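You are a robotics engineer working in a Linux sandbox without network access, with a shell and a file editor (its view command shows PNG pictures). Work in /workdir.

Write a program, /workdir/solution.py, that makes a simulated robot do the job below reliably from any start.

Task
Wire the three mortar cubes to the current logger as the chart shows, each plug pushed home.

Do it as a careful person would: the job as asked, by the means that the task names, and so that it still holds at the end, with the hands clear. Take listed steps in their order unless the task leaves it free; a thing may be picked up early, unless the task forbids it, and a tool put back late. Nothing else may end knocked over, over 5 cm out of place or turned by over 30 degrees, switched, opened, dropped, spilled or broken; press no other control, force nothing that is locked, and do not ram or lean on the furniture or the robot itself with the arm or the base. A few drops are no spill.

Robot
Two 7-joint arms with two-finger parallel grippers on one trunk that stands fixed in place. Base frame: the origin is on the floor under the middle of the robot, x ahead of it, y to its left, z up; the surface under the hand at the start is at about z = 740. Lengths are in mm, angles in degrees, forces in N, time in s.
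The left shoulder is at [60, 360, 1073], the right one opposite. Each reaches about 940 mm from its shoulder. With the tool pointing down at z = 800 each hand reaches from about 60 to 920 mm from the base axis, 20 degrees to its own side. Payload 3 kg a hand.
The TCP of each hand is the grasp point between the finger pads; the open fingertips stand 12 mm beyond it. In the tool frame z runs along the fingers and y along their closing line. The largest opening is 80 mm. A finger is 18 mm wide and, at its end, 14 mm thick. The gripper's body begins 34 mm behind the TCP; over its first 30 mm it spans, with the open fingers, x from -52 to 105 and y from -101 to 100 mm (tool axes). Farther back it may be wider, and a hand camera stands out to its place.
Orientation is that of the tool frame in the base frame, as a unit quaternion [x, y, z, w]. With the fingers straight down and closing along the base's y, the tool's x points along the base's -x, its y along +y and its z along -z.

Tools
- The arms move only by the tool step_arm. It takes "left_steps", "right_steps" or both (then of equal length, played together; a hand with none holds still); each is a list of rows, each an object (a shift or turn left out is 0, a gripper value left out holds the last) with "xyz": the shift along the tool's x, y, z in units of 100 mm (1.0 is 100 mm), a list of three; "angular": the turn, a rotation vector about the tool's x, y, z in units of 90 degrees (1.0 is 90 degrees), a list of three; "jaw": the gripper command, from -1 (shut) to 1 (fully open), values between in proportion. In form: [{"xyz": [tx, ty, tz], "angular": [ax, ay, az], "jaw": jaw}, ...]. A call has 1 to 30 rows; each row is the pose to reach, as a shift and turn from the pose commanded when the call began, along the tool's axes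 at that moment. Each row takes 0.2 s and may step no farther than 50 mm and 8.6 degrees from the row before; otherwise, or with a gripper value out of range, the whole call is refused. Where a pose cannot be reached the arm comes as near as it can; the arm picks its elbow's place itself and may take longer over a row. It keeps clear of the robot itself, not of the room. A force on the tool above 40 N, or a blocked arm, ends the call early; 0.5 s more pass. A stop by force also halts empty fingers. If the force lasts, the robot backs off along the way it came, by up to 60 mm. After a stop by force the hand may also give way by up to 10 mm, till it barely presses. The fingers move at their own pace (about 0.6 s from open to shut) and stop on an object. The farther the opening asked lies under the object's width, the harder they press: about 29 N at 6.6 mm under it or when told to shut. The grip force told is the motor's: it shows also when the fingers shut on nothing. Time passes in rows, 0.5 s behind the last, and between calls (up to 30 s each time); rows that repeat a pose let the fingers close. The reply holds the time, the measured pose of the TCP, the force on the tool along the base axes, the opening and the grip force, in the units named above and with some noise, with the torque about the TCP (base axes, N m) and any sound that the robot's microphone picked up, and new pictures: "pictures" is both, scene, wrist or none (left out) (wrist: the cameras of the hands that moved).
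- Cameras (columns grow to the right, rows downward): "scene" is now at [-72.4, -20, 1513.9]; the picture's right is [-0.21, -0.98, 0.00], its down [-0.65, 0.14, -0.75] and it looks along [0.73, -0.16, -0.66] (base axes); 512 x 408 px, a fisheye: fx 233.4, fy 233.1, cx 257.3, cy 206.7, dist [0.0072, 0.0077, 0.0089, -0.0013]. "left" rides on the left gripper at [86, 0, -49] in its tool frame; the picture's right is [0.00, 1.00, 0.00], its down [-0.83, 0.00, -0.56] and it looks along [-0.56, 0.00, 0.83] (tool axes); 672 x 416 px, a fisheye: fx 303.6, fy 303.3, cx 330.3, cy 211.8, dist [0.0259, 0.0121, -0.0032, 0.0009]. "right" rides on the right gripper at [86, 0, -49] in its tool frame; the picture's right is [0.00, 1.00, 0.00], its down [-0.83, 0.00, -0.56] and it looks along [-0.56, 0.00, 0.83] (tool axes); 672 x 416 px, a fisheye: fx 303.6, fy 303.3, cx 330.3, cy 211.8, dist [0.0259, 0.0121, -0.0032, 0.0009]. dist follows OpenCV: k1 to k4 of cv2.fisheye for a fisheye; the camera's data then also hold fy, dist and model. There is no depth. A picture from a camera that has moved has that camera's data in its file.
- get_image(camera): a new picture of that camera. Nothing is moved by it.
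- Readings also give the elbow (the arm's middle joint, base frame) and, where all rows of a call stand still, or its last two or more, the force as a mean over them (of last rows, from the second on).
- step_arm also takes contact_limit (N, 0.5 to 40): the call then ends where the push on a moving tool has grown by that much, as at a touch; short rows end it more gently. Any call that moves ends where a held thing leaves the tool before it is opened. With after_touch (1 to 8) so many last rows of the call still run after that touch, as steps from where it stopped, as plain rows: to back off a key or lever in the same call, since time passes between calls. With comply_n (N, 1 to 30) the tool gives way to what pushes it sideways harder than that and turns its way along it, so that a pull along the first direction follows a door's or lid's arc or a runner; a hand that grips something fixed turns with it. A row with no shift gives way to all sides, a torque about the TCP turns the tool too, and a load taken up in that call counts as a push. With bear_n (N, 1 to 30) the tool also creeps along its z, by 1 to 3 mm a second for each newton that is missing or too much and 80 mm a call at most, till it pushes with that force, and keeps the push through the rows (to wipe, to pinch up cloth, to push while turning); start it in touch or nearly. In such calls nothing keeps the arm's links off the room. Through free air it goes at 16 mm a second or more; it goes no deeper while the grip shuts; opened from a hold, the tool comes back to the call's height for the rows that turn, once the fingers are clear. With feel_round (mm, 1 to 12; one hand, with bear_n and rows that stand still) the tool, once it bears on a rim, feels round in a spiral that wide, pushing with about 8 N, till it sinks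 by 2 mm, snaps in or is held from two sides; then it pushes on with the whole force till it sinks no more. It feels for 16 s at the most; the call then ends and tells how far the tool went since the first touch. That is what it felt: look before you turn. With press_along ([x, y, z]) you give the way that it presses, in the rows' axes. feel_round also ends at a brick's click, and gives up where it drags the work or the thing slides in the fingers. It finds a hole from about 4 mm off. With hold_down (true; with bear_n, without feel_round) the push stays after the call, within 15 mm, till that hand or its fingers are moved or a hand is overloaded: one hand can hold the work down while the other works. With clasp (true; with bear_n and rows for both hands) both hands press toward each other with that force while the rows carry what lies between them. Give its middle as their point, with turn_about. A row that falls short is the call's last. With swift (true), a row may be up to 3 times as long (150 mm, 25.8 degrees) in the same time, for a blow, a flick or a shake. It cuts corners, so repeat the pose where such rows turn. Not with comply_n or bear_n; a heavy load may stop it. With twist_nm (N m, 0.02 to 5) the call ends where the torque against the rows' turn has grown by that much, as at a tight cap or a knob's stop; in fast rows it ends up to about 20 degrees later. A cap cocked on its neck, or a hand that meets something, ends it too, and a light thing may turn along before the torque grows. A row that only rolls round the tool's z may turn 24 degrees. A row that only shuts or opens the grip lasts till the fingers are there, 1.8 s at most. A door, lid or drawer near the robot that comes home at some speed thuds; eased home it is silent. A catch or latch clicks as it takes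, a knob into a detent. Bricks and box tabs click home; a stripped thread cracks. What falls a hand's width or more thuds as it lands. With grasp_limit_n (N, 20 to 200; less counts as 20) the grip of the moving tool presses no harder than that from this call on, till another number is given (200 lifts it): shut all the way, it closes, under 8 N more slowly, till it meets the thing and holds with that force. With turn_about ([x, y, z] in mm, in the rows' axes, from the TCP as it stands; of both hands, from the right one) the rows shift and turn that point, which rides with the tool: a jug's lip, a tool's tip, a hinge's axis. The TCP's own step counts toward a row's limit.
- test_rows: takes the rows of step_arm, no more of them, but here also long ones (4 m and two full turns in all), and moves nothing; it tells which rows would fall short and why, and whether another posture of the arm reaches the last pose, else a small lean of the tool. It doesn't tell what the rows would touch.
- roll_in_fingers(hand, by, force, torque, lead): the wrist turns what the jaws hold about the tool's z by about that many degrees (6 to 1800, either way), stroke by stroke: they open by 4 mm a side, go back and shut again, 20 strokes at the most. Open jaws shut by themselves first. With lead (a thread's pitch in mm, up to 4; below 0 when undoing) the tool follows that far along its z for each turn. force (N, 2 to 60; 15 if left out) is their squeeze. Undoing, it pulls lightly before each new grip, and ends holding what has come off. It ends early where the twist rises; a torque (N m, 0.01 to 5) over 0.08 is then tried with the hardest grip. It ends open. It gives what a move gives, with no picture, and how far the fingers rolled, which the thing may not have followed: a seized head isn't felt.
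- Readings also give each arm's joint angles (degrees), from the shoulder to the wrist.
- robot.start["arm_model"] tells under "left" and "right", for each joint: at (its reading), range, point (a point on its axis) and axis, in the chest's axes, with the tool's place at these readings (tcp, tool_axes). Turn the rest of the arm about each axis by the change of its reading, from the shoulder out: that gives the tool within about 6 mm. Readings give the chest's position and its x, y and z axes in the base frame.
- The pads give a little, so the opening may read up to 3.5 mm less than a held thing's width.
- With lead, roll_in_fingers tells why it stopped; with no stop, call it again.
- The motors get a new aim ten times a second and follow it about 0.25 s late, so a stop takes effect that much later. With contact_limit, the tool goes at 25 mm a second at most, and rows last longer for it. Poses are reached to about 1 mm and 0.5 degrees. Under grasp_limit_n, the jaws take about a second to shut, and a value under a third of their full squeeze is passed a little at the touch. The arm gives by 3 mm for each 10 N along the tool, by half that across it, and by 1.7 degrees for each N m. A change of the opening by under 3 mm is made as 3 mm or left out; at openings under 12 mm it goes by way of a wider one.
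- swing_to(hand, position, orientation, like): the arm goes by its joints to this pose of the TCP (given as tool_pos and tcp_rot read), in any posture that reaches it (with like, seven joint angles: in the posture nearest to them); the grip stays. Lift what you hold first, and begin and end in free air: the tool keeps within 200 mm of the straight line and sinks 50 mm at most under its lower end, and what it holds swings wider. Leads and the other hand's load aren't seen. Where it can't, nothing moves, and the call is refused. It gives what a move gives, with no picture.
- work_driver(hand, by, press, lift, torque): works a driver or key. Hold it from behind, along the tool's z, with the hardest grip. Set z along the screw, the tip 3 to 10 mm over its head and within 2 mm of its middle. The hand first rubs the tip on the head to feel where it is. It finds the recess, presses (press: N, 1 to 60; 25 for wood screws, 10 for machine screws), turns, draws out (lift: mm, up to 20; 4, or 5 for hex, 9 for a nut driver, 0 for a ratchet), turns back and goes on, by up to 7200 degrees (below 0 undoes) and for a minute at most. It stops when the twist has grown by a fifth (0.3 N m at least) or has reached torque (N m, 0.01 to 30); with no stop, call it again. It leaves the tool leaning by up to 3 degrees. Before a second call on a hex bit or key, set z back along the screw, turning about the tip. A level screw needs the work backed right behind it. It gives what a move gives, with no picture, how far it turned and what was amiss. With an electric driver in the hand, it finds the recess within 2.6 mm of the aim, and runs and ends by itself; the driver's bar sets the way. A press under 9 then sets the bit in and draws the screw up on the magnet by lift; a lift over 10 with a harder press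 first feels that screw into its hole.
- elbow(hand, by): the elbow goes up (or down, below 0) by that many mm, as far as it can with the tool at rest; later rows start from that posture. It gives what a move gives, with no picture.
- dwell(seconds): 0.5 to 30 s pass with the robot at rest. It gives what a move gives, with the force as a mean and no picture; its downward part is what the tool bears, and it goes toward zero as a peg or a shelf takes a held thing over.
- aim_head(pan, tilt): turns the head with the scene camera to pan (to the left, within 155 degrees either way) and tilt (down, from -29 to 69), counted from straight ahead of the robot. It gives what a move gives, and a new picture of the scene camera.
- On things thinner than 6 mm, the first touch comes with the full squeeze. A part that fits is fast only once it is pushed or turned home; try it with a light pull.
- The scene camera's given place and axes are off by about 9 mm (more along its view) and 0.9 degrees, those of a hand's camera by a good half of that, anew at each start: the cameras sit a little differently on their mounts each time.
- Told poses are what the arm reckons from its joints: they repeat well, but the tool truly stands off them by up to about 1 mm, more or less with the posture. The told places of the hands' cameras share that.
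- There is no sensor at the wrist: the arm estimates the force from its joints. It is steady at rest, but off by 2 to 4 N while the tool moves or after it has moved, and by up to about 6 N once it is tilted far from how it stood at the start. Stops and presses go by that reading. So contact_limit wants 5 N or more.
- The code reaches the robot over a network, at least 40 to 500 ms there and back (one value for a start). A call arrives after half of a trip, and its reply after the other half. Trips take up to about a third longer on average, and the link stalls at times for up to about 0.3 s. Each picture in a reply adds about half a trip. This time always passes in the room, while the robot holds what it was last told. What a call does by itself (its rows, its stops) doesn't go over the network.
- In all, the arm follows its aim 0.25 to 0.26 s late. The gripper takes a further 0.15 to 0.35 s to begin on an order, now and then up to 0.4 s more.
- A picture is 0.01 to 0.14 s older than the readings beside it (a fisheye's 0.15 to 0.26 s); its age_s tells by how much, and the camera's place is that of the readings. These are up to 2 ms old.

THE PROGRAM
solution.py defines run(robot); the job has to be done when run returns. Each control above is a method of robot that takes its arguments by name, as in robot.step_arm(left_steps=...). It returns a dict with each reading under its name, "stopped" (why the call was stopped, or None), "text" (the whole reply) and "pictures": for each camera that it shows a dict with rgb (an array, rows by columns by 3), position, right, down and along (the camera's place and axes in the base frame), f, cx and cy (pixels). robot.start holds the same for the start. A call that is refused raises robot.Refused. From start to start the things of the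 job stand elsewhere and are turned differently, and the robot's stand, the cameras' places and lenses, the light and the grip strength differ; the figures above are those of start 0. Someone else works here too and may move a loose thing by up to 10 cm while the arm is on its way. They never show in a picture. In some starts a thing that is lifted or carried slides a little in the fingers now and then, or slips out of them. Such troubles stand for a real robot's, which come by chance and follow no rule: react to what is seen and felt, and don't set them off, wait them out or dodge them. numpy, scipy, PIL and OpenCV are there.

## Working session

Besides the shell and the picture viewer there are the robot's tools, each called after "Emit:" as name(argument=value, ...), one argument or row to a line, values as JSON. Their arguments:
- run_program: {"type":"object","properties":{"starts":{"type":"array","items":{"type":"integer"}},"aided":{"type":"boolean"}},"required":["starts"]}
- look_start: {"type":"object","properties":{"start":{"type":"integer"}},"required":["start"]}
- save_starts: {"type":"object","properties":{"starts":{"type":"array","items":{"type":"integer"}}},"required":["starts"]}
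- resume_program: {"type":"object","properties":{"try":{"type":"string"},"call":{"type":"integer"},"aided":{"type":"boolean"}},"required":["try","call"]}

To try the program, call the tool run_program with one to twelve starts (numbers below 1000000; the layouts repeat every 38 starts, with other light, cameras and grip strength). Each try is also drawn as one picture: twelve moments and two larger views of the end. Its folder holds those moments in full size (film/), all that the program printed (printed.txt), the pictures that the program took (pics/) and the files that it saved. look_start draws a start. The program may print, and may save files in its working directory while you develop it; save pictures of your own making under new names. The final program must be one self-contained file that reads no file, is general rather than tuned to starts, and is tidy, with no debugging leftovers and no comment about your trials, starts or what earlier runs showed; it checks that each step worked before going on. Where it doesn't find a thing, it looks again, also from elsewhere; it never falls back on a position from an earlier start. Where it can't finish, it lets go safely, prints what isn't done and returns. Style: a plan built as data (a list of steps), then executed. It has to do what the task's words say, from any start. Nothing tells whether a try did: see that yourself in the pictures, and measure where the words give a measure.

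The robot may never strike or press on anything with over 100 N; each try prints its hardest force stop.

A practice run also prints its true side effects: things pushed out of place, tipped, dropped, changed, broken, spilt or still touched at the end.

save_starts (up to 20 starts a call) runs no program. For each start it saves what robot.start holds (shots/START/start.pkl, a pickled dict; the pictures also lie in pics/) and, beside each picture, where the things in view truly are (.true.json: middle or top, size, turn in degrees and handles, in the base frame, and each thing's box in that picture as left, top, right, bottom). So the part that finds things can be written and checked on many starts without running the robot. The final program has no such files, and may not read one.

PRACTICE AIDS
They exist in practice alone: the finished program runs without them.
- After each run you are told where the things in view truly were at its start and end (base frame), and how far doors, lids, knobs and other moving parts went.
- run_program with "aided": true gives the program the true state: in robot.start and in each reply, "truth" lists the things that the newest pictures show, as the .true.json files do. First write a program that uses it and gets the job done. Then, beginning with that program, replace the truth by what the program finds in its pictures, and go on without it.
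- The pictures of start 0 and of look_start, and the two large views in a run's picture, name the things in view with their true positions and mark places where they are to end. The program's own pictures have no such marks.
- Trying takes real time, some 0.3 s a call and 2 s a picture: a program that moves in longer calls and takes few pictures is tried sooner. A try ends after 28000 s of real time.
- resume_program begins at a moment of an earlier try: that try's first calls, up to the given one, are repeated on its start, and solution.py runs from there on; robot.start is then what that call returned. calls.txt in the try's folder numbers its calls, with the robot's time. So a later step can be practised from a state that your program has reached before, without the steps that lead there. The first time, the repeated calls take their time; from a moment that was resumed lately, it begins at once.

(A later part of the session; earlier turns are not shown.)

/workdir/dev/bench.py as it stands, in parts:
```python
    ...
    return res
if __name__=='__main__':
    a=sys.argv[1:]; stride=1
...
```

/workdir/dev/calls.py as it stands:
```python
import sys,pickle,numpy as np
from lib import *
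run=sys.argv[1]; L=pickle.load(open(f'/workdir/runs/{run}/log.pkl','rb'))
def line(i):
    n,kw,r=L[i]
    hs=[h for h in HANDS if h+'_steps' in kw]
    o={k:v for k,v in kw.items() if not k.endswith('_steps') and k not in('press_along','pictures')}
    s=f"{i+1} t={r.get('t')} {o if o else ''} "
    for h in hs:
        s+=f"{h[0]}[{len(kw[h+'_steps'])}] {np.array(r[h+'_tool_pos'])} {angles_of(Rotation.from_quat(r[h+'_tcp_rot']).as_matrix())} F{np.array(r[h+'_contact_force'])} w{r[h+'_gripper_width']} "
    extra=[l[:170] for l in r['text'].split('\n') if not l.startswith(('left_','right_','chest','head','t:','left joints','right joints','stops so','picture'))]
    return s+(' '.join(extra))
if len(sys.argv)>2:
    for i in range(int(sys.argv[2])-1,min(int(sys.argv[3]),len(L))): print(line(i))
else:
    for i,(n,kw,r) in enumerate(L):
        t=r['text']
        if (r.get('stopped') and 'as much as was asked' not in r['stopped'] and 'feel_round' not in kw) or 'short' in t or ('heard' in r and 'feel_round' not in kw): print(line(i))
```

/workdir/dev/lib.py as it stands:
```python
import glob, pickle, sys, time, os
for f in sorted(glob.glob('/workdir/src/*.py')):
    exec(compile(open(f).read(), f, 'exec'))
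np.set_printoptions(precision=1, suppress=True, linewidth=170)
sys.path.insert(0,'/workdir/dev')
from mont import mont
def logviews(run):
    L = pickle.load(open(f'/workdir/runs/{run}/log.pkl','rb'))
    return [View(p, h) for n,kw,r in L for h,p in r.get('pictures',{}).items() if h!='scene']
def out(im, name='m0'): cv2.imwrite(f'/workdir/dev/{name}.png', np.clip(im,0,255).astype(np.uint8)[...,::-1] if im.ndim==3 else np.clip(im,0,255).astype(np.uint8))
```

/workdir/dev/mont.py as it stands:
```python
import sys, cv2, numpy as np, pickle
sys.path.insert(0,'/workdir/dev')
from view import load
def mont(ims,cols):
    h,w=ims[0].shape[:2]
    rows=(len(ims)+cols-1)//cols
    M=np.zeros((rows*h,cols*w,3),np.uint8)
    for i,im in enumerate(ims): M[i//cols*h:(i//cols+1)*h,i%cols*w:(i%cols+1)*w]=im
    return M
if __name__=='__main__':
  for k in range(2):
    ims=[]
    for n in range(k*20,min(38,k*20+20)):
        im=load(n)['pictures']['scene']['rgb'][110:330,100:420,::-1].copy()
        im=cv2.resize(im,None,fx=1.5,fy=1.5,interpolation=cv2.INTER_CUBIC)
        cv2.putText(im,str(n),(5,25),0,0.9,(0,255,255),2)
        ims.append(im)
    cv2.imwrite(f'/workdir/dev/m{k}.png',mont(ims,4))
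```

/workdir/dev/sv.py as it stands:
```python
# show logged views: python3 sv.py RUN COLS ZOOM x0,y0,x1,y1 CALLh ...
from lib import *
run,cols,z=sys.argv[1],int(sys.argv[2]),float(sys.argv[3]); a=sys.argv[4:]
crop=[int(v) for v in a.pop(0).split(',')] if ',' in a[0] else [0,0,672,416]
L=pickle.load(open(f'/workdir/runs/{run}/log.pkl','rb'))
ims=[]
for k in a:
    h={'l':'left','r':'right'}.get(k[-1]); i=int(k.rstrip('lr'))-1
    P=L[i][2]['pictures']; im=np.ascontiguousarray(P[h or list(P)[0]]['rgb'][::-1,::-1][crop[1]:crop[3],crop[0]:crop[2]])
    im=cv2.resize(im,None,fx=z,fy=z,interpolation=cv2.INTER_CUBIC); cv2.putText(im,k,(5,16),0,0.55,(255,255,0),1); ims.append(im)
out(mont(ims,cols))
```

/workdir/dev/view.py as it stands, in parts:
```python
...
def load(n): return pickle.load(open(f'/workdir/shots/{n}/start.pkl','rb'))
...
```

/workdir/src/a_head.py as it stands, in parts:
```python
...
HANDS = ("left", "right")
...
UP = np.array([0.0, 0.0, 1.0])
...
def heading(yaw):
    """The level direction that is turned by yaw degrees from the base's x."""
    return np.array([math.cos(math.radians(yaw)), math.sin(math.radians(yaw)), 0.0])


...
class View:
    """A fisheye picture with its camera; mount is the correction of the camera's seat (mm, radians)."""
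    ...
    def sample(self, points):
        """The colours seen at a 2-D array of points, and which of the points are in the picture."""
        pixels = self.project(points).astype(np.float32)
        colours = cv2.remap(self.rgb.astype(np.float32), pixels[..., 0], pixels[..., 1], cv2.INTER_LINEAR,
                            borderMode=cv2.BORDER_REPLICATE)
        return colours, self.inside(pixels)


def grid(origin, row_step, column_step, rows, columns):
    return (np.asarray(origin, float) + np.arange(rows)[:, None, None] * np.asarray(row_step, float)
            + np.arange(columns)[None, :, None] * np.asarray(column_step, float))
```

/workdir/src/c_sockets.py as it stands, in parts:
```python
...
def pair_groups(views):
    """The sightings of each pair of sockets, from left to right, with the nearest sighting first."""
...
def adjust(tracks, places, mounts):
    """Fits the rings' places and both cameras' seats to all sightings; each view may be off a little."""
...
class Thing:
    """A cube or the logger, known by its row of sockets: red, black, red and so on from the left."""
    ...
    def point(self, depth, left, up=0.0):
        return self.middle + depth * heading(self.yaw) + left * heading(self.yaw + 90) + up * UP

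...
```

```bash
cd /workdir; python3 - <<'E'
import re,glob,collections
S=collections.defaultdict(list)
for f in sorted(glob.glob('runs/011_*/notes.txt')):
    for l in open(f):
        m=re.match(r"R (\w+) (\w+) (\[.*?\]) (None|\[.*?\]) ",l)
        if m:
            a=[int(x) for x in re.findall(r'\d+',m[3])]; b=[int(x) for x in re.findall(r'\d+',m[4])]
            S[m[1],m[2]].append((a,b))
        elif not l.startswith(('R',' straighten','seat','things',' push')): print(f[5:16],l.strip()[:170])
for k,v in sorted(S.items()): print(k,len(v),'approach',[a[0] for a,b in v if a],'wiggle',[b[0] for a,b in v if b])
E
grep '^R' runs/011_start0/notes.txt | head -38 | cut -c1-150; cd dev; python3 calls.py 011_start10 20 24 | cut -c1-250;  python3 calls.py 011_start6 14 20 | cut -c1-250
```

```text
011_start0/ drag [-1.9  0.4 -2.3] [-14.2  -2.   -1. ] None
011_start0/ drag [-2.2 -1.3 -3.7] [-14.    1.4   0.6] None
011_start0/ setback base a place was out of reach
011_start0/ setback high a place was out of reach
011_start0/ setback corner a place was out of reach
011_start0/ setback side a place was out of reach
011_start0/ setback steep a place was out of reach
011_start0/ setback base a place was out of reach
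011_start0/ setback straddle stopped in row 4 (right hand): the force on the tool passed its limit at 60 N (the readings are from after the stop); the commanded pose is now the measu
011_start0/ setback wide a place was out of reach
011_start0/ setback top a place was out of reach
011_start0/ setback steep a place was out of reach
011_start0/ setback base a place was out of reach
011_start0/ setback straddle stopped in row 4 (left hand): the force on the tool passed its limit at 49 N (the readings are from after the stop); the commanded pose is now the measur
011_start0/ setback corner a place was out of reach
011_start0/ setback wide a place was out of reach
011_start0/ setback top a place was out of reach
011_start0/ setback steep a place was out of reach
011_start0/ setback base a place was out of reach
011_start0/ setback high a place was out of reach
011_start0/ setback corner a place was out of reach
011_start0/ setback side a place was out of reach
011_start0/ setback steep a place was out of reach
011_start0/ setback base a place was out of reach
011_start0/ setback straddle stopped in row 4 (right hand): the force on the tool passed its limit at 44 N (the readings are from after the stop); the commanded pose is now the measu
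011_start0/ setback corner a place was out of reach
011_start0/ setback wide a place was out of reach
011_start0/ setback top a place was out of reach
011_start0/ setback steep a place was out of reach
011_start0/ setback base a place was out of reach
011_start0/ setback straddle stopped in row 4 (left hand): the force on the tool passed its limit at 47 N (the readings are from after the stop); the commanded pose is now the measur
011_start0/ setback corner a place was out of reach
011_start0/ setback wide a place was out of reach
011_start0/ setback top a place was out of reach
011_start0/ setback steep a place was out of reach
011_start1/ drag [-2.  -0.2 -3.4] [-15.6   0.1   0.4] None
011_start1/ drag [-2.5  0.  -0.8] [-14.2   0.4  -1.1] None
011_start1/ setback base a place was out of reach
011_start1/ setback high a place was out of reach
011_start1/ setback corner a place was out of reach
011_start1/ setback side a place was out of reach
011_start1/ setback steep a place was out of reach
011_start1/ setback base a place was out of reach
011_start1/ setback straddle stopped in row 5 (right hand): the force on the tool passed its limit at 46 N (the readings are from after the stop); the commanded pose is now the measu
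011_start1/ setback corner a place was out of reach
011_start1/ setback wide a place was out of reach
011_start1/ setback top a place was out of reach
011_start1/ setback steep a place was out of reach
011_start1/ setback base a place was out of reach
011_start1/ setback straddle stopped in row 4 (left hand): the force on the tool passed its limit at 52 N (the readings are from after the stop); the commanded pose is now the measur
011_start1/ setback corner a place was out of reach
011_start1/ setback wide a place was out of reach
011_start1/ setback top a place was out of reach
011_start1/ setback steep a place was out of reach
011_start1/ setback base a place was out of reach
011_start1/ setback high a place was out of reach
011_start1/ setback side a place was out of reach
011_start1/ setback steep a place was out of reach
011_start1/ setback base a place was out of reach
011_start1/ setback straddle stopped in row 4 (right hand): the force on the tool passed its limit at 40 N (the readings are from after the stop); the commanded pose is now the measu
011_start1/ setback corner a place was out of reach
011_start1/ setback wide a place was out of reach
011_start1/ setback top a place was out of reach
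011_start1/ setback steep a place was out of reach
011_start1/ setback base a place was out of reach
011_start1/ setback straddle stopped in row 3 (left hand): the force on the tool passed its limit at 44 N (the readings are from after the stop); the commanded pose is now the measur
011_start1/ setback corner a place was out of reach
011_start1/ setback wide a place was out of reach
011_start1/ setback top a place was out of reach
011_start1/ setback steep a place was out of reach
011_start10 drag [-0.6  0.9 -0.6] [-12.5   0.2  -1.2] None
011_start3/ drag [-1.9  0.7 -1.8] [-14.8   0.2   1.1] None
011_start3/ drag [-1.6 -1.7 -2.8] [-13.6   1.4   0.5] None
011_start3/ setback base a place was out of reach
011_start3/ setback high a place was out of reach
011_start3/ setback side a place was out of reach
011_start3/ setback steep a place was out of reach
011_start3/ setback base a place was out of reach
011_start3/ setback straddle stopped in row 4 (right hand): the force on the tool passed its limit at 52 N (the readings are from after the stop); the commanded pose is now the measu
011_start3/ setback corner a place was out of reach
011_start3/ setback wide a place was out of reach
011_start3/ setback top a place was out of reach
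011_start3/ setback steep a place was out of reach
011_start3/ setback base stopped in row 2 (right hand): the arm was blocked (forearm on something outside); the commanded pose is now the measured one
011_start3/ setback straddle stopped in row 3 (right hand): the arm was blocked; the commanded pose is now the measured one
011_start3/ setback corner stopped in row 2 (right hand): the arm was blocked; the commanded pose is now the measured one
011_start3/ setback wide stopped in row 2 (right hand): the arm was blocked (forearm on something outside); the commanded pose is now the measured one
011_start3/ setback top stopped in row 2 (right hand): the arm was blocked (forearm on something outside); the commanded pose is now the measured one
011_start3/ setback steep stopped in row 3 (right hand): the arm was blocked; the commanded pose is now the measured one
011_start3/ setback base stopped in row 2 (right hand): the arm was blocked; the commanded pose is now the measured one
011_start3/ setback high stopped in row 3 (right hand): the arm was blocked; the commanded pose is now the measured one
011_start3/ setback corner stopped in row 2 (right hand): the arm was blocked (forearm on something outside); the commanded pose is now the measured one
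011_start3/ setback side stopped in row 2 (right hand): the arm was blocked (forearm on something outside); the commanded pose is now the measured one
011_start3/ setback low stopped in row 2 (right hand): the arm was blocked; the commanded pose is now the measured one
011_start3/ setback steep a place was out of reach
011_start3/ setback base a place was out of reach
011_start3/ setback straddle stopped in row 4 (right hand): the force on the tool passed its limit at 53 N (the readings are from after the stop); the commanded pose is now the measu
011_start3/ setback corner a place was out of reach
011_start3/ setback wide a place was out of reach
011_start3/ setback top a place was out of reach
011_start3/ setback steep a place was out of reach
011_start3/ setback base a place was out of reach
011_start3/ setback straddle stopped in row 4 (left hand): the force on the tool passed its limit at 44 N (the readings are from after the stop); the commanded pose is now the measur
011_start3/ setback corner a place was out of reach
011_start3/ setback wide a place was out of reach
011_start3/ setback top a place was out of reach
011_start3/ setback steep a place was out of reach
011_start5/ drag [-0.4  1.5 -0.9] [-14.5  -1.5  -0.1] None
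011_start5/ drag [-1.4  0.7 -0.4] [-12.2   0.3   0.5] None
011_start5/ setback base a place was out of reach
011_start5/ setback high a place was out of reach
011_start5/ setback side a place was out of reach
011_start5/ setback low stopped in row 1 (right hand): the force on the tool passed its limit at 40 N (the readings are from after the stop); the commanded pose is now the measured o
011_start5/ setback steep a place was out of reach
011_start5/ setback base a place was out of reach
011_start5/ setback straddle stopped in row 5 (right hand): the force on the tool passed its limit at 43 N (the readings are from after the stop); the commanded pose is now the measu
011_start5/ setback corner a place was out of reach
011_start5/ setback wide a place was out of reach
011_start5/ setback top a place was out of reach
011_start5/ setback steep a place was out of reach
011_start5/ setback base a place was out of reach
011_start5/ setback straddle stopped in row 4 (left hand): the force on the tool passed its limit at 40 N (the readings are from after the stop); the commanded pose is now the measur
011_start5/ setback corner a place was out of reach
011_start5/ setback wide a place was out of reach
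011_start5/ setback top a place was out of reach
011_start5/ setback steep a place was out of reach
011_start5/ setback base a place was out of reach
011_start5/ setback high a place was out of reach
011_start5/ setback corner a place was out of reach
011_start5/ setback side a place was out of reach
011_start5/ setback low a place was out of reach
011_start5/ setback steep a place was out of reach
011_start5/ setback base a place was out of reach
011_start5/ setback straddle stopped in row 5 (right hand): the force on the tool passed its limit at 45 N (the readings are from after the stop); the commanded pose is now the measu
011_start5/ setback corner a place was out of reach
011_start5/ setback wide a place was out of reach
011_start5/ setback top a place was out of reach
011_start5/ setback steep a place was out of reach
011_start5/ setback base a place was out of reach
011_start5/ setback straddle stopped in row 4 (left hand): the force on the tool passed its limit at 61 N (the readings are from after the stop); the commanded pose is now the measur
011_start5/ setback corner a place was out of reach
011_start5/ setback wide a place was out of reach
011_start5/ setback top a place was out of reach
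011_start5/ setback steep a place was out of reach
011_start6/ drag [-0.5 -0.5 -0.2] [-11.7  -1.   -1.2] None
011_start6/ drag [-0.8 -1.4 -0.1] [-10.6   2.    1.2] None
('cube', 'base') 15 approach [] wiggle []
('cube', 'corner') 21 approach [40, 40, 40] wiggle []
('cube', 'steep') 17 approach [40] wiggle []
('cube', 'top') 15 approach [] wiggle []
('cube', 'wide') 16 approach [40] wiggle []
('logger', 'base') 7 approach [] wiggle []
('logger', 'corner') 14 approach [40, 40, 40] wiggle [43, 40, 46, 40, 40]
('logger', 'high') 7 approach [] wiggle []
('logger', 'low') 19 approach [40, 43, 54, 40, 40, 40] wiggle [69, 40, 53, 46, 40, 40, 49, 50, 40, 40, 48, 40]
('logger', 'side') 10 approach [40] wiggle []
('logger', 'steep') 14 approach [40, 40] wiggle [40, 40, 40, 42]
R logger base [] [] [-1.5  3.9 -4.4] [-4.4 -2.5  0.2] [-1.4  6.  -6.8] [-29.9  -3.5   2. ]
R logger high [] [] [-1.5  2.7 -6.1] [-2.2 -2.9  1.1] [-1.5  5.5 -7.3] [-23.2  -2.2   0.5]
R logger corner [] [] [-1.3 -0.1 -1.9] [-3.9 -2.6  0.3] [-1.3  0.1 -1.5] [-25.2  -5.4   4.5]
R logger side [] [] [-0.7 -0.3 -1.3] [-3.  -2.2  2.5] [-0.7  0.1 -1.1] [-24.5  -5.5   7.2]
R logger low ['40'] None [ 0.8 -0.2 -1.6] [-4.5 -2.  -0.6] None [-4.5 -2.  -0.6]
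R logger low ['43'] None [ 0.8  3.3 -1.1] [-4.8 -3.9  2.7] None [-4.8 -3.9  2.7]
R logger low [] ['69'] [0.8 1.6 0.5] [-0.8 -2.2 -0.4] [ 0.6  4.3 -0.7] [-0.4 -2.1  0.2]
R logger steep [] [] [ 0.5  1.1 -0.8] [-2.9 -3.3 -0.8] [ 0.4  2.7 -1.9] [-22.5  -2.8  -0.7]
R cube base [] [] [ 1.4  0.6 -4.3] [-1.3 -2.  -0.7] [ 1.8  0.7 -8.7] [-25.2  -2.    0.3]
R cube corner [] [] [ 2.9 -0.3 -0.3] [-6.5 -2.6  0.8] [ 3.  -0.3 -0.2] [-22.5  -4.5   4.9]
R cube corner ['40'] None [0.3 2.9 0. ] [-2.5 -1.  -1.1] None [-2.5 -1.  -1.1]
R cube corner [] [] [ 2.6 -0.5  1.1] [-6.5 -3.3  1.7] [ 2.9 -0.9  1. ] [-23.3  -5.6   6.2]
R cube wide [] [] [ 3.   0.1 -3.6] [-1.8 -1.8  1. ] [ 2.9 -0.2 -7.7] [-24.4  -2.   -0.4]
R cube top [] [] [ 2.6  0.6 -4.5] [-0.6 -1.4  0.3] [ 3.1  0.4 -8.8] [-23.7  -1.9  -0.2]
R cube steep [] [] [ 2.2 -0.9 -1.6] [-1.7 -3.3 -0.7] [ 2.4 -1.4 -1.2] [-26.   -3.2  -0.9]
R cube base [] [] [-0.1  0.1 -5.1] [-3.1  0.   1.1] [ 0.3 -0.8 -7.4] [-23.3   0.    0.1]
R cube corner [] [] [ 0.1  0.5 -0.3] [-5.9  0.5 -0.1] [ 0.1  0.6 -0.2] [-25.2   3.3   4.1]
R cube wide [] [] [ 0.  -0.2 -4.9] [-3.   1.4  1.6] [ 0.1 -1.2 -7.7] [-23.7  -0.2  -0.3]
R cube top [] [] [-0.1 -1.  -4.4] [-2.7 -1.3  1.1] [-0.1 -0.7 -7.9] [-24.7  -1.7  -0.2]
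R cube steep [] [] [-0.6 -0.4 -1.4] [-5.5 -2.1  0.1] [-0.5  0.6 -0.6] [-23.9   0.1  -0.8]
R logger base [] [] [-1.3  3.5 -3.7] [-2.1 -3.1 -0.2] [-0.9  7.4 -5.6] [-27.9  -2.9   0.8]
R logger high [] [] [-1.1  3.8 -3.3] [-0.7 -3.7 -0.1] [-1.   5.8 -7.5] [-24.9  -2.6   0.4]
R logger corner [] [] [-0.7 -0.1 -1.6] [-2.  -2.7  0.4] [-0.7 -0.2 -1.6] [-25.7  -8.6   5.8]
R logger side [] [] [-1.8 -0.1 -1. ] [-1.4 -1.9  1.4] [-1.7 -0.1 -1.1] [-25.7  -8.3   7.7]
R logger low ['54'] None [-0.6  1.6 -2.8] [-2.6 -3.3  1.3] None [-2.6 -3.3  1.3]
R logger low [] ['40'] [-0.6  1.1 -0.8] [-4.8 -2.2  1.7] [-0.5  1.2 -1.3] [-4.1 -3.2  2.1]
R logger low [] ['53'] [-0.5  2.7 -1.5] [-3.6 -4.5  1.5] [-0.2  5.7 -1.5] [-5.6 -4.7  3.1]
R logger steep [] ['40'] [-1.   4.2 -2.6] [-5.5 -2.6  1.4] [-0.7  5.6 -3.3] [-5.  -2.4 -0.3]
R logger steep [] ['40'] [-0.8  0.9  0.7] [-4.8 -0.2  1.7] [-0.5  1.5 -0.2] [-3.  -1.7 -0.2]
R logger steep [] [] [-0.8  2.3  0.2] [-3.4 -3.7  1. ] [-0.6  5.5 -1.9] [-27.4  -3.2   1.8]
R cube base [] [] [ 2.8 -0.  -4.8] [-1.2 -3.2  0.9] [ 3.3  0.4 -7.6] [-22.5  -2.    0. ]
R cube corner [] [] [ 2.2  0.5 -0.8] [-4.6 -2.1  3.2] [ 2.2  0.4 -0.8] [-23.   -4.1   6.3]
R cube wide ['40'] None [ 0.9 -0.3 -1. ] [-1.1 -1.8  0.2] None [-1.1 -1.8  0.2]
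R cube wide [] [] [ 1.6  0.  -3.7] [-2.8 -2.5  0.6] [ 1.8  0.2 -7.1] [-24.   -1.8  -0.1]
R cube top [] [] [ 1.4 -0.5 -0.4] [-5.  -1.8  2.6] [ 1.6  0.8 -4.4] [-25.8  -2.2  -0.3]
R cube steep ['40'] None [ 0.7  1.3 -0.2] [-0.7 -3.9 -2.3] None [-0.7 -3.9 -2.3]
R cube steep [] [] [ 0.9 -0.2  0.5] [-4.7 -2.8  0.9] [ 1.1 -0.5  0.3] [-24.4  -0.9  -0.4]
R cube base [] [] [-1.2 -0.5 -5.6] [-2.8  0.4  1.2] [-0.8 -1.  -8.6] [-26.3  -0.8  -0.3]
20 t=65.3 {'contact_limit': 12.493201848594502} r[30] [647.9 -94.7 802.3] [-1.4 24.2  0.2] F[-3.7  0.4  3.3] w0.0 stopped in row 6 (right hand): the force on the tool changed by as much as was asked; the commanded pose now lies on the row's line, as 
21 t=66.9  r[4] [626.5 -94.2 801. ] [-1.4 24.4  0.2] F[1.3 0.5 0.1] w0.0 
22 t=69.2  r[3] [627.2 -93.3 903.9] [-1.4 24.4  0.2] F[ 0.5  1.2 -0.1] w0.0 
23 t=71.6  r[4] [555.5 -74.9 904.1] [-0.1  4.9 -0.1] F[ 0.8  1.1 -0.7] w80.0 
24 t=75.8  r[10] [ 442.4 -294.9 1010.5] [ 0.4  2.4 -0.4] F[ 1.3  1.1 -0.3] w80.0 the right forearm leant on something, up to 53 N hardest press of base, trunk or arm so far: 33 N stopped in row 9 (right hand): the arm was blocked (forearm on somethin
14 t=41.2  l[4] [547.7 287.  904.9] [-0.2  4.9 -0.2] F[ 0.1 -0.6 -0.7] w80.0 
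15 t=43.7  l[6] [ 389.9  399.1 1060. ] [-0.1  0.3  0.2] F[ 0.5 -0.4 -1.1] w80.0 
16 t=47.0  r[8] [ 587.5 -275.   883.8] [-21.4  24.8  -0.1] F[1.7 0.7 0.3] w0.0 
17 t=48.6  r[4] [ 602.5 -274.8  823.5] [-21.5  24.9  -0.1] F[1.4 1.5 1.3] w0.0 
18 t=56.0 {'contact_limit': 18.0} r[30] [ 642.2 -289.8  822.5] [-21.3  24.7  -0. ] F[-3.1  1.4  1.6] w0.0 stopped in row 30 (right hand): the force on the tool changed by as much as was asked; the commanded pose now lies on the row's line, as far alo
19 t=59.6 {'bear_n': 14} r[14] [ 645.5 -329.3  822.4] [-6.3 24.9 -0. ] F[-10.6   2.    1.2] w0.0 
20 t=60.7  r[4] [ 644.7 -330.3  824.2] [-6.4 25.1  0.1] F[-4.9 -0.1  3. ] w0.0 stopped in row 2 (right hand): the force on the tool passed its limit at 111 N (the readings are from after the stop); the commanded pose is now the measured one
```

View /workdir/runs/011_start10/film.png

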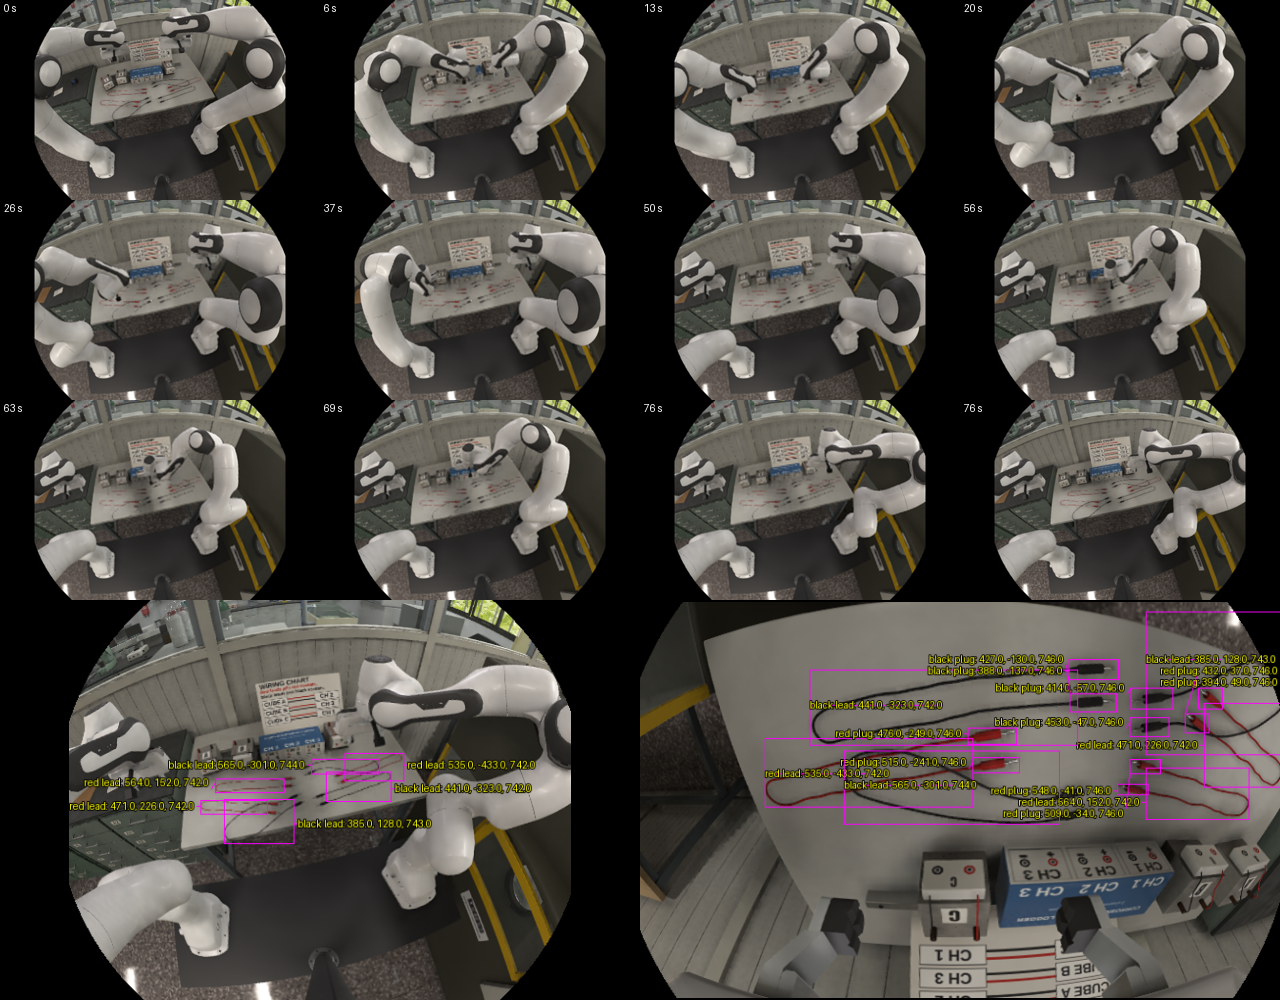

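```bash
cd /workdir/dev; python3 - <<'E'
import pickle,numpy as np,glob
np.set_printoptions(precision=0,suppress=True,linewidth=200)
L=pickle.load(open('/workdir/runs/011_start10/log.pkl','rb'))
for i,(n,k,r) in enumerate(L):
    if 'right_steps' in k or k.get('hand')=='right': print(i+1,n,np.array(r['right_tool_pos']),np.array(r['right_joint angles']),np.array(r['right_elbow']))
for f in sorted(glob.glob('/workdir/runs/01[01]_*/log.pkl')):
    L=pickle.load(open(f,'rb'))
    e=np.array([r['right_elbow'] for n,k,r in L if 'right_elbow' in r]); el=np.array([r['left_elbow'] for n,k,r in L if 'left_elbow' in r])
    print(f[14:25],'right elbow y',e[:,1].min(),e[:,1].max(),'left',el[:,1].min(),el[:,1].max(),[ (i+1,l[:70]) for i,(n,k,r) in enumerate(L) for l in r['text'].split('\n') if 'leant' in l][:3])
E
ls /workdir /workdir/shots | head -80 | tr '\n' ' '
```

```text
1 step_arm [ 480. -160.  980.] [ -2. -14.  28. 156. -18.  15.  44.] [  55. -321. 1397.]
2 step_arm [ 520. -334.  890.] [ -3.   4.   6. 145.  -0.  31.   3.] [ 164. -357. 1383.]
3 step_arm [ 520. -114.  890.] [ 13.  12.  15. 133.  -6.  35.  32.] [ 198. -307. 1364.]
4 step_arm [ 501. -224.  885.] [ -2.   3.  21. 153.  18.  10. -34.] [ 155. -334. 1384.]
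5 step_arm [ 500. -254.  890.] [  2.   3.  11. 146.  -1.  31.  50.] [ 156. -340. 1385.]
6 step_arm [ 480. -234.  901.] [ 10.  -2.  12. 154.  80.  12. -58.] [ 126. -330. 1392.]
7 step_arm [ 391. -399. 1060.] [-22. -40.  14. 156.  10.  63. -16.] [ -64. -288. 1366.]
17 step_arm [583. -95. 864.] [-11.  27.  36. 126. -76.  25.  89.] [ 268. -352. 1325.]
18 step_arm [598. -95. 803.] [ -6.  37.  30. 120. -86.  24.  97.] [ 309. -346. 1284.]
19 step_arm [644. -96. 803.] [ -7.  42.  30. 112. -80.  25.  88.] [ 326. -350. 1262.]
20 step_arm [648. -95. 802.] [ -7.  42.  30. 111. -80.  25.  86.] [ 328. -350. 1260.]
21 step_arm [626. -94. 801.] [ -6.  40.  29. 115. -82.  24.  91.] [ 320. -346. 1270.]
22 step_arm [627. -93. 904.] [-14.  28.  40. 120. -64.  28.  76.] [ 269. -359. 1324.]
23 step_arm [556. -75. 904.] [-22.  27.  54. 124. -38.  41.  56.] [ 258. -370. 1333.]
24 step_arm [ 442. -295. 1010.] [-118.   38.  128.  152.  -37.   58.   38.] [  44. -529. 1352.]
010_start0/ right elbow y -426.0 -155.9 left 123.9 443.9 []
010_start1/ right elbow y -383.2 -186.1 left 120.1 446.0 []
010_start10 right elbow y -405.0 -156.9 left 132.9 459.0 []
010_start2/ right elbow y -400.1 -154.0 left 140.1 456.9 []
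010_start5/ right elbow y -434.1 -116.0 left 161.9 418.0 []
010_start7/ right elbow y -425.1 -118.0 left 168.1 408.2 []
011_start0/ right elbow y -416.1 -73.8 left 69.0 415.9 []
011_start1/ right elbow y -458.9 -73.9 left 74.7 545.0 []
011_start10 right elbow y -529.0 -284.1 left 237.1 356.9 [(24, 'the right forearm leant on something, up to 53 N')]
011_start3/ right elbow y -442.0 -53.0 left 74.0 564.0 [(158, 'the right forearm leant on something, up to 21 N'), (159, 'the right forearm leant on something, up to 19 N'), (160, 'the right forearm leant on something, up to 32 N')]
011_start5/ right elbow y -414.3 -73.0 left 93.9 446.9 []
011_start6/ right elbow y -449.1 -293.0 left 258.9 361.9 []
/workdir: __pycache__ build.sh dev pics runs shots solution.py src start0  /workdir/shots: 0 1 10 11 12 13 14 15 16 17 18 19 2 20 21 22 23 24 25 26 27 28 29 3 30 31 32 33 34 35 36 37 4 5 6 7 8 9 
```

```bash
cd /workdir; python3 - <<'E'
import pickle,json,glob
d=sorted(glob.glob('shots/*'))
print(len(d))
s=pickle.load(open(d[0]+'/start.pkl','rb'))
print(json.dumps(s['arm_model']['right']))
print(glob.glob(d[0]+'/*')+glob.glob(d[0]+'/pics/*'))
for f in glob.glob(d[0]+'/pics/*.true.json'):
    t=json.load(open(f)); print(f,[x.get('name') for x in (t if isinstance(t,list) else t['things'])])
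E
```

```text
38
{"at": [6.01, -20.23, 6.32, 147.83, 2.79, 52.26, 10.26], "range": [[-164.0, 164.0], [-99.0, 99.0], [-164.0, 164.0], [6.0, 174.0], [-164.0, 164.0], [-33.0, 179.0], [-209.0, 119.0]], "point": [[60.0, -360.0, 0.0], [60.0, -360.0, 0.0], [-48.7, -371.4, 296.5], [26.9, -354.4, 324.9], [374.8, -287.4, 155.4], [374.8, -287.4, 155.4], [461.5, -271.7, 48.5]], "axis": [[0.0, 0.0, 1.0], [-0.1046, 0.9945, 0.0], [-0.3439, -0.0362, 0.9383], [-0.2067, 0.9777, -0.0381], [0.7789, 0.1409, -0.6112], [-0.1776, 0.9841, 0.0004], [0.0011, 0.0006, -1.0]], "slides": [false, false, false, false, false, false, false], "tcp": [461.6, -271.6, -51.5], "tool_axes": [[-1.0, 0.0005, -0.0011], [0.0005, 1.0, 0.0006], [0.0011, 0.0006, -1.0]]}
['shots/0/start.pkl', 'shots/0/pics', 'shots/0/pics/000_scene.png', 'shots/0/pics/000_left.json', 'shots/0/pics/000_left.png', 'shots/0/pics/000_scene.json', 'shots/0/pics/000_scene.true.json', 'shots/0/pics/000_right.true.json', 'shots/0/pics/000_right.png', 'shots/0/pics/000_left.true.json', 'shots/0/pics/000_right.json']
shots/0/pics/000_scene.true.json ['red lead', 'red plug', 'red plug', 'black lead', 'black plug', 'black plug', 'red lead', 'red plug', 'red plug', 'black lead', 'black plug', 'black plug', 'red lead', 'red plug', 'red plug', 'black lead']
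shots/0/pics/000_right.true.json ['red lead', 'red plug', 'red plug', 'black lead', 'black plug', 'black plug', 'red lead', 'red plug', 'red plug', 'black lead', 'black plug', 'black plug', 'red lead', 'red plug', 'red plug', 'black lead']
shots/0/pics/000_left.true.json ['red lead', 'red plug', 'red plug', 'black lead', 'black plug', 'black plug', 'red lead', 'red plug', 'red plug', 'black lead', 'black plug', 'black plug', 'red lead', 'red plug', 'red plug', 'black lead']
```

```bash
cd /workdir/dev; python3 - <<'E'
from lib import *
for s in range(12):
    try: c=pickle.load(open(f'cal8_{s}.pkl','rb'))
    except Exception as e: print(s,e); continue
    P=[x for x in c if isinstance(x,np.ndarray) and x.shape==(12,3)]
    if not P: print(type(c),[type(x) for x in c]); break
    places=P[0]; low=places[:,2]<790
    T=[Thing(places[low])]+[Thing(p) for p in places[~low].reshape(3,2,3)]
    rear=[max(t.point(125,s_*(146 if t.is_logger else 50))[0] for s_ in (-1,1))-125 for t in T]
    print(s,' | '.join(f"{n} {t.middle[0]:.0f},{t.middle[1]:.0f} y{t.yaw:.0f} r{r:.0f}" for n,t,r in zip('LABC',T,rear)))
E
```

```text
0 L 691,-77 y1 r694 | A 662,268 y1 r663 | B 697,152 y-3 r700 | C 674,-299 y3 r676
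1 L 692,-74 y2 r696 | A 694,290 y-5 r698 | B 705,144 y2 r707 | C 704,-307 y7 r710
2 L 732,-87 y-1 r736 | A 703,266 y-1 r704 | B 742,134 y3 r745 | C 708,-305 y-4 r711
3 L 701,23 y-2 r706 | A 684,371 y2 r685 | B 695,256 y-11 r703 | C 693,-213 y-5 r697
4 L 759,20 y0 r760 | A 735,366 y1 r736 | B 705,241 y3 r707 | C 760,-214 y0 r761
5 L 689,-29 y-3 r696 | A 647,309 y11 r654 | B 709,194 y-0 r710 | C 673,-259 y-13 r682
6 L 652,-66 y-0 r653 | A 628,278 y17 r637 | B 657,153 y-3 r660 | C 629,-285 y-22 r639
7 L 789,-79 y1 r791 | A 796,275 y11 r803 | B 776,154 y-8 r781 | C 767,-316 y3 r769
8 L 749,24 y-1 r751 | A 707,377 y22 r717 | B 752,234 y8 r757 | C 744,-204 y-8 r750
9 L 709,-30 y-0 r709 | A 710,324 y-0 r710 | B 680,181 y10 r687 | C 678,-269 y3 r681
10 L 629,-75 y-2 r634 | A 618,263 y21 r627 | B 642,148 y-4 r646 | C 652,-297 y2 r653
11 L 711,19 y-0 r711 | A 679,360 y10 r686 | B 691,245 y0 r691 | C 658,-217 y1 r659
```

```bash
cd /workdir; grep -v -e '^ straighten' -e '^ glare' -e '^ inspect' -e '^ hover' -e '^ carried' runs/010_start2/notes.txt | cut -c1-130 | awk '/t 8[0-9][0-9]\./{p=1} p' | head -22; echo; grep -v -e '^ straighten' -e '^ glare' -e '^ inspect' -e '^ hover' -e '^ carried' runs/010_start7/notes.txt | cut -c1-130 | awk '/t 7[0-9][0-9]\./{p=1} p' | head -24; cd dev; python3 - <<'E'
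import pickle
for s,a,b in ((2,330,365),(7,300,326)):
    L=pickle.load(open(f'/workdir/runs/010_start{s}/log.pkl','rb'))
    print([(i+1,''.join(h[0] for h in r['pictures'])) for i,(n,k,r) in enumerate(L) if r.get('pictures') and (a<i<b or 5<i<12)])
E
```

```text
plug red 1 [478.2  78.6] -103 seen True -> the logger 2 t 807.0 call 315
 choice plug left cost 0.16 trouble 0.0 tilt 10.0 yaw -102
 touch 0.3 rise 0.0 opening 22.0 width 10.4
 feel 4 [19.9 -0.3  0.8] [-0.3 -1.1  1. ] snap [18.3, -0.1, 1.9] [-0.8  1.2 -0.2] 10.4 hand): it sank and bears again, or i
plug red 0 [465.4  -5.5] -140 seen True -> cube A 0 t 844.7 call 330
 choice plug left cost 0.2 trouble 0.0 tilt 10.0 yaw -140
 touch 0.4 rise 0.0 opening 22.0 width 10.4
 feel 4 [19.5 -0.2  1.5] [-0.2 -1.6 -0. ] snap [18.9, 0.6, 3.1] [-3.4  1.4 -1.3] 10.4 hand): it sank and bears again, or i
plug black 9 [ 451.1 -150.5] 72 seen True -> cube B 1 t 887.0 call 347
 choice cable right cost 1.39 trouble 0.12 tilt 4.0 yaw 57
 draw out 49 touch 0.7 width 2.6
 lay down (([ 464.1, -310. ,  745.5]), 57) 1.19
plug black 9 [ 451.4 -149.3] 73 seen False -> cube B 1 t 931.8 call 368
SETBACK the plug was not found call 368
plug black 9 [ 451.4 -149.3] 73 seen False -> cube B 1 t 940.6 call 372
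SETBACK the plug was not found call 372
plug black 9 [ 451.4 -149.3] 73 seen False -> cube B 1 t 951.1 call 376
SETBACK the plug was not found call 376
plug black 9 [ 451.4 -149.3] 73 seen False -> cube B 1 t 961.9 call 380
SETBACK the plug was not found call 380
plug black 9 [ 451.4 -149.3] 73 seen False -> cube B 1 t 972.6 call 384
SETBACK the plug was not found call 384

plug red 3 [522.1  11.3] -78 seen True -> the logger 2 t 701.0 call 263
 choice plug right cost 0.25 trouble 0.0 tilt 10.0 yaw -78
 touch 0.1 rise 0.0 opening 22.0 width 10.1
 feel 4 [18.  -0.4  1.1] [ 0.1 -0.9 -0.9] snap [5.8, -0.1, 0.2] [-3.8  0.2  2.7] 10.1  hand): it sank and bears again, or 
plug red 2 [557.9  16.8] -74 seen True -> cube A 0 t 742.1 call 278
 choice plug left cost 0.49 trouble 0.36 tilt 10.0 yaw -73
 touch 2.7 rise 3.8 opening 22.0 width 9.8
 feel 4 [18.8  0.7  0.2] [-0.  -3.1  0. ] snap [19.2, 0.5, 3.9] [-4.6 -1.1 -1.6] 9.8 hand): it sank and bears again, or i
plug black 10 [ 513.1 -139.6] 39 seen True -> cube B 1 t 787.3 call 294
 choice cable right cost 1.67 trouble 0.38 tilt 4.0 yaw 87
 draw out 82 touch 0.3 width 0.0
SETBACK a cable could not be pinched call 305
plug black 10 [ 508.3 -158.5] 46 seen True -> cube B 1 t 818.7 call 307
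 choice cable right cost 1.39 trouble 0.12 tilt 4.0 yaw 60
 draw out 50 touch 0.2 width 1.8
 lay down (([ 575.1, -159.2,  745.5]), 59) 1.62
SETBACK a place was out of reach call 326
SETBACK a place was out of reach call 329
SETBACK a place was out of reach call 332
SETBACK a place was out of reach call 335
SETBACK a place was out of reach call 338
SETBACK a place was out of reach call 341
SETBACK a place was out of reach call 344
SETBACK a place was out of reach call 347
[(9, 'l'), (10, 'rl'), (332, 'l'), (334, 'l'), (340, 'l'), (345, 'l'), (347, 'rl'), (350, 'r'), (363, 'rl'), (365, 'rl')]
[(9, 'l'), (10, 'rl'), (307, 'rl'), (309, 'l'), (323, 'rl'), (325, 'rl'), (326, 'rl')]
```

```bash
cd /workdir/dev; python3 sv.py 010_start2 2 0.9 10r 347r; cp m0.png m1.png; python3 sv.py 010_start7 2 0.9 10r 325r; python3 -c "
import cv2,numpy as np
cv2.imwrite('m0.png',np.vstack([cv2.imread('m1.png'),cv2.imread('m0.png')]))"
```

```text
(no output)
```

View /workdir/dev/m0.png

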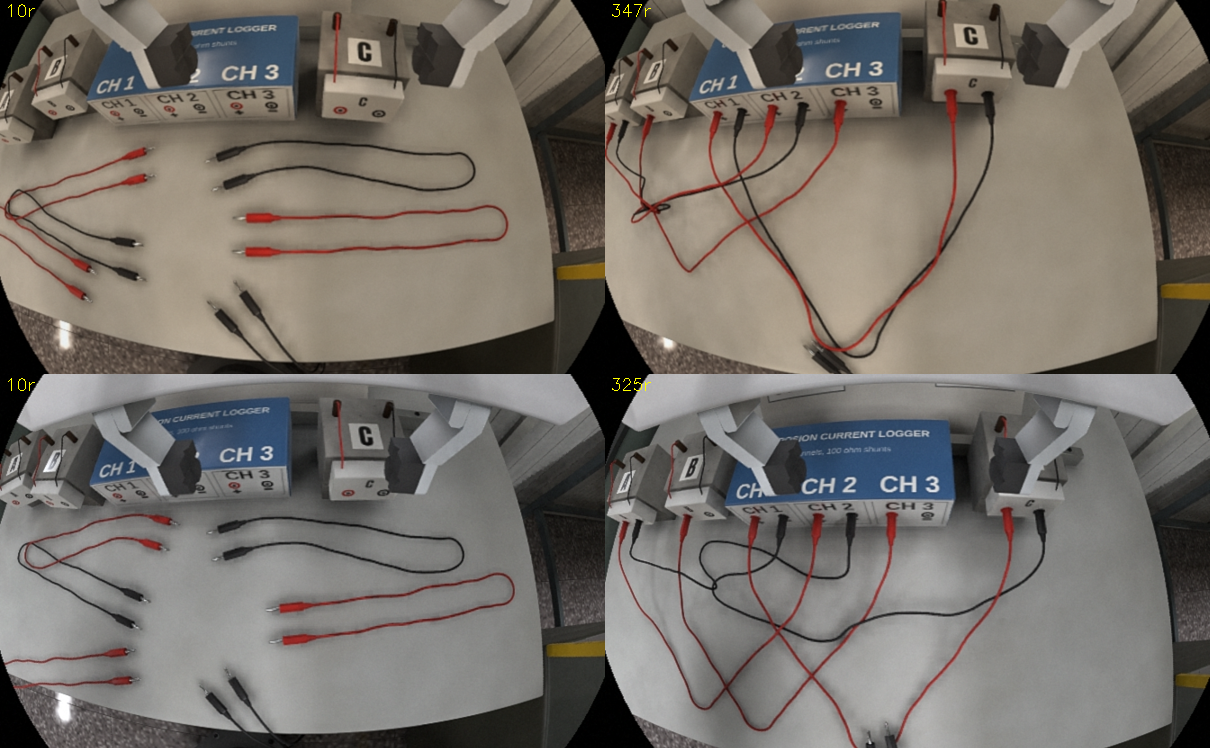

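```bash
cd /workdir/dev; cat > t10.py <<'E'
from lib import *
def replay_survey(run):
    L=pickle.load(open(f'/workdir/runs/{run}/log.pkl','rb'))
    views=[View(p,h) for n,kw,r in L[:6] for h,p in r.get('pictures',{}).items() if h!='scene']
    groups=[g for g in pair_groups(views) if len(g)>1]
    groups=sorted(sorted(groups,key=len)[-6:],key=lambda g:-g[0]['places'][0,1])
    tracks=[[pair['rings'][k] for pair in g] for g in groups for k in (0,1)]
    places,mount=adjust(tracks,[g[0]['places'][k] for g in groups for k in (0,1)],{h:np.zeros(6) for h in HANDS})
    return L,views,places,mount
def survey_of(run):
    f=f'/workdir/dev/sv_{run}.pkl'
    if not os.path.exists(f):
        L,views,places,mount=replay_survey(run); pickle.dump((places,mount),open(f,'wb'))
    places,mount=pickle.load(open(f,'rb'))
    L=pickle.load(open(f'/workdir/runs/{run}/log.pkl','rb'))
    def V(i,h=None):
        P=L[i-1][2]['pictures']; h={'l':'left','r':'right'}.get(h,list(P)[0]); return View(P[h],h,mount[h])
    low=places[:,2]<(places[:,2].min()+places[:,2].max())/2
    return L,V,[Thing(places[low])]+[Thing(p) for p in places[~low].reshape(3,2,3)]
if __name__=='__main__':
    L,V,T=survey_of(sys.argv[1])
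    views=[V(i,h) for i in range(1,7) for h in 'lr']
    ims=[]
    t=T[3]; a,l=heading(t.yaw),heading(t.yaw+90)
    for v in sorted(views,key=lambda v:np.linalg.norm(v.position-t.middle))[:5]:
        face=v.sample(grid(t.point(0,60,45),-UP/2,-l/2,220,240))[0]
        top=v.sample(grid(t.point(135,60,40),-a/2,-l/2,280,240))[0]
        ims.append(np.vstack([top,face]))
    t=T[0]; a,l=heading(t.yaw),heading(t.yaw+90); im2=[]
    for v in sorted(views,key=lambda v:np.linalg.norm(v.position-t.middle))[:2]:
        face=v.sample(grid(t.point(0,150,45),-UP/2,-l/2,190,600))[0]
        top=v.sample(grid(t.point(135,150,40),-a/2,-l/2,280,600))[0]
        im2.append(np.vstack([top,face]))
    out(np.vstack([np.hstack(ims),np.hstack(im2)]))
E
python3 t10.py 010_start0
```

```text
(no output)
```

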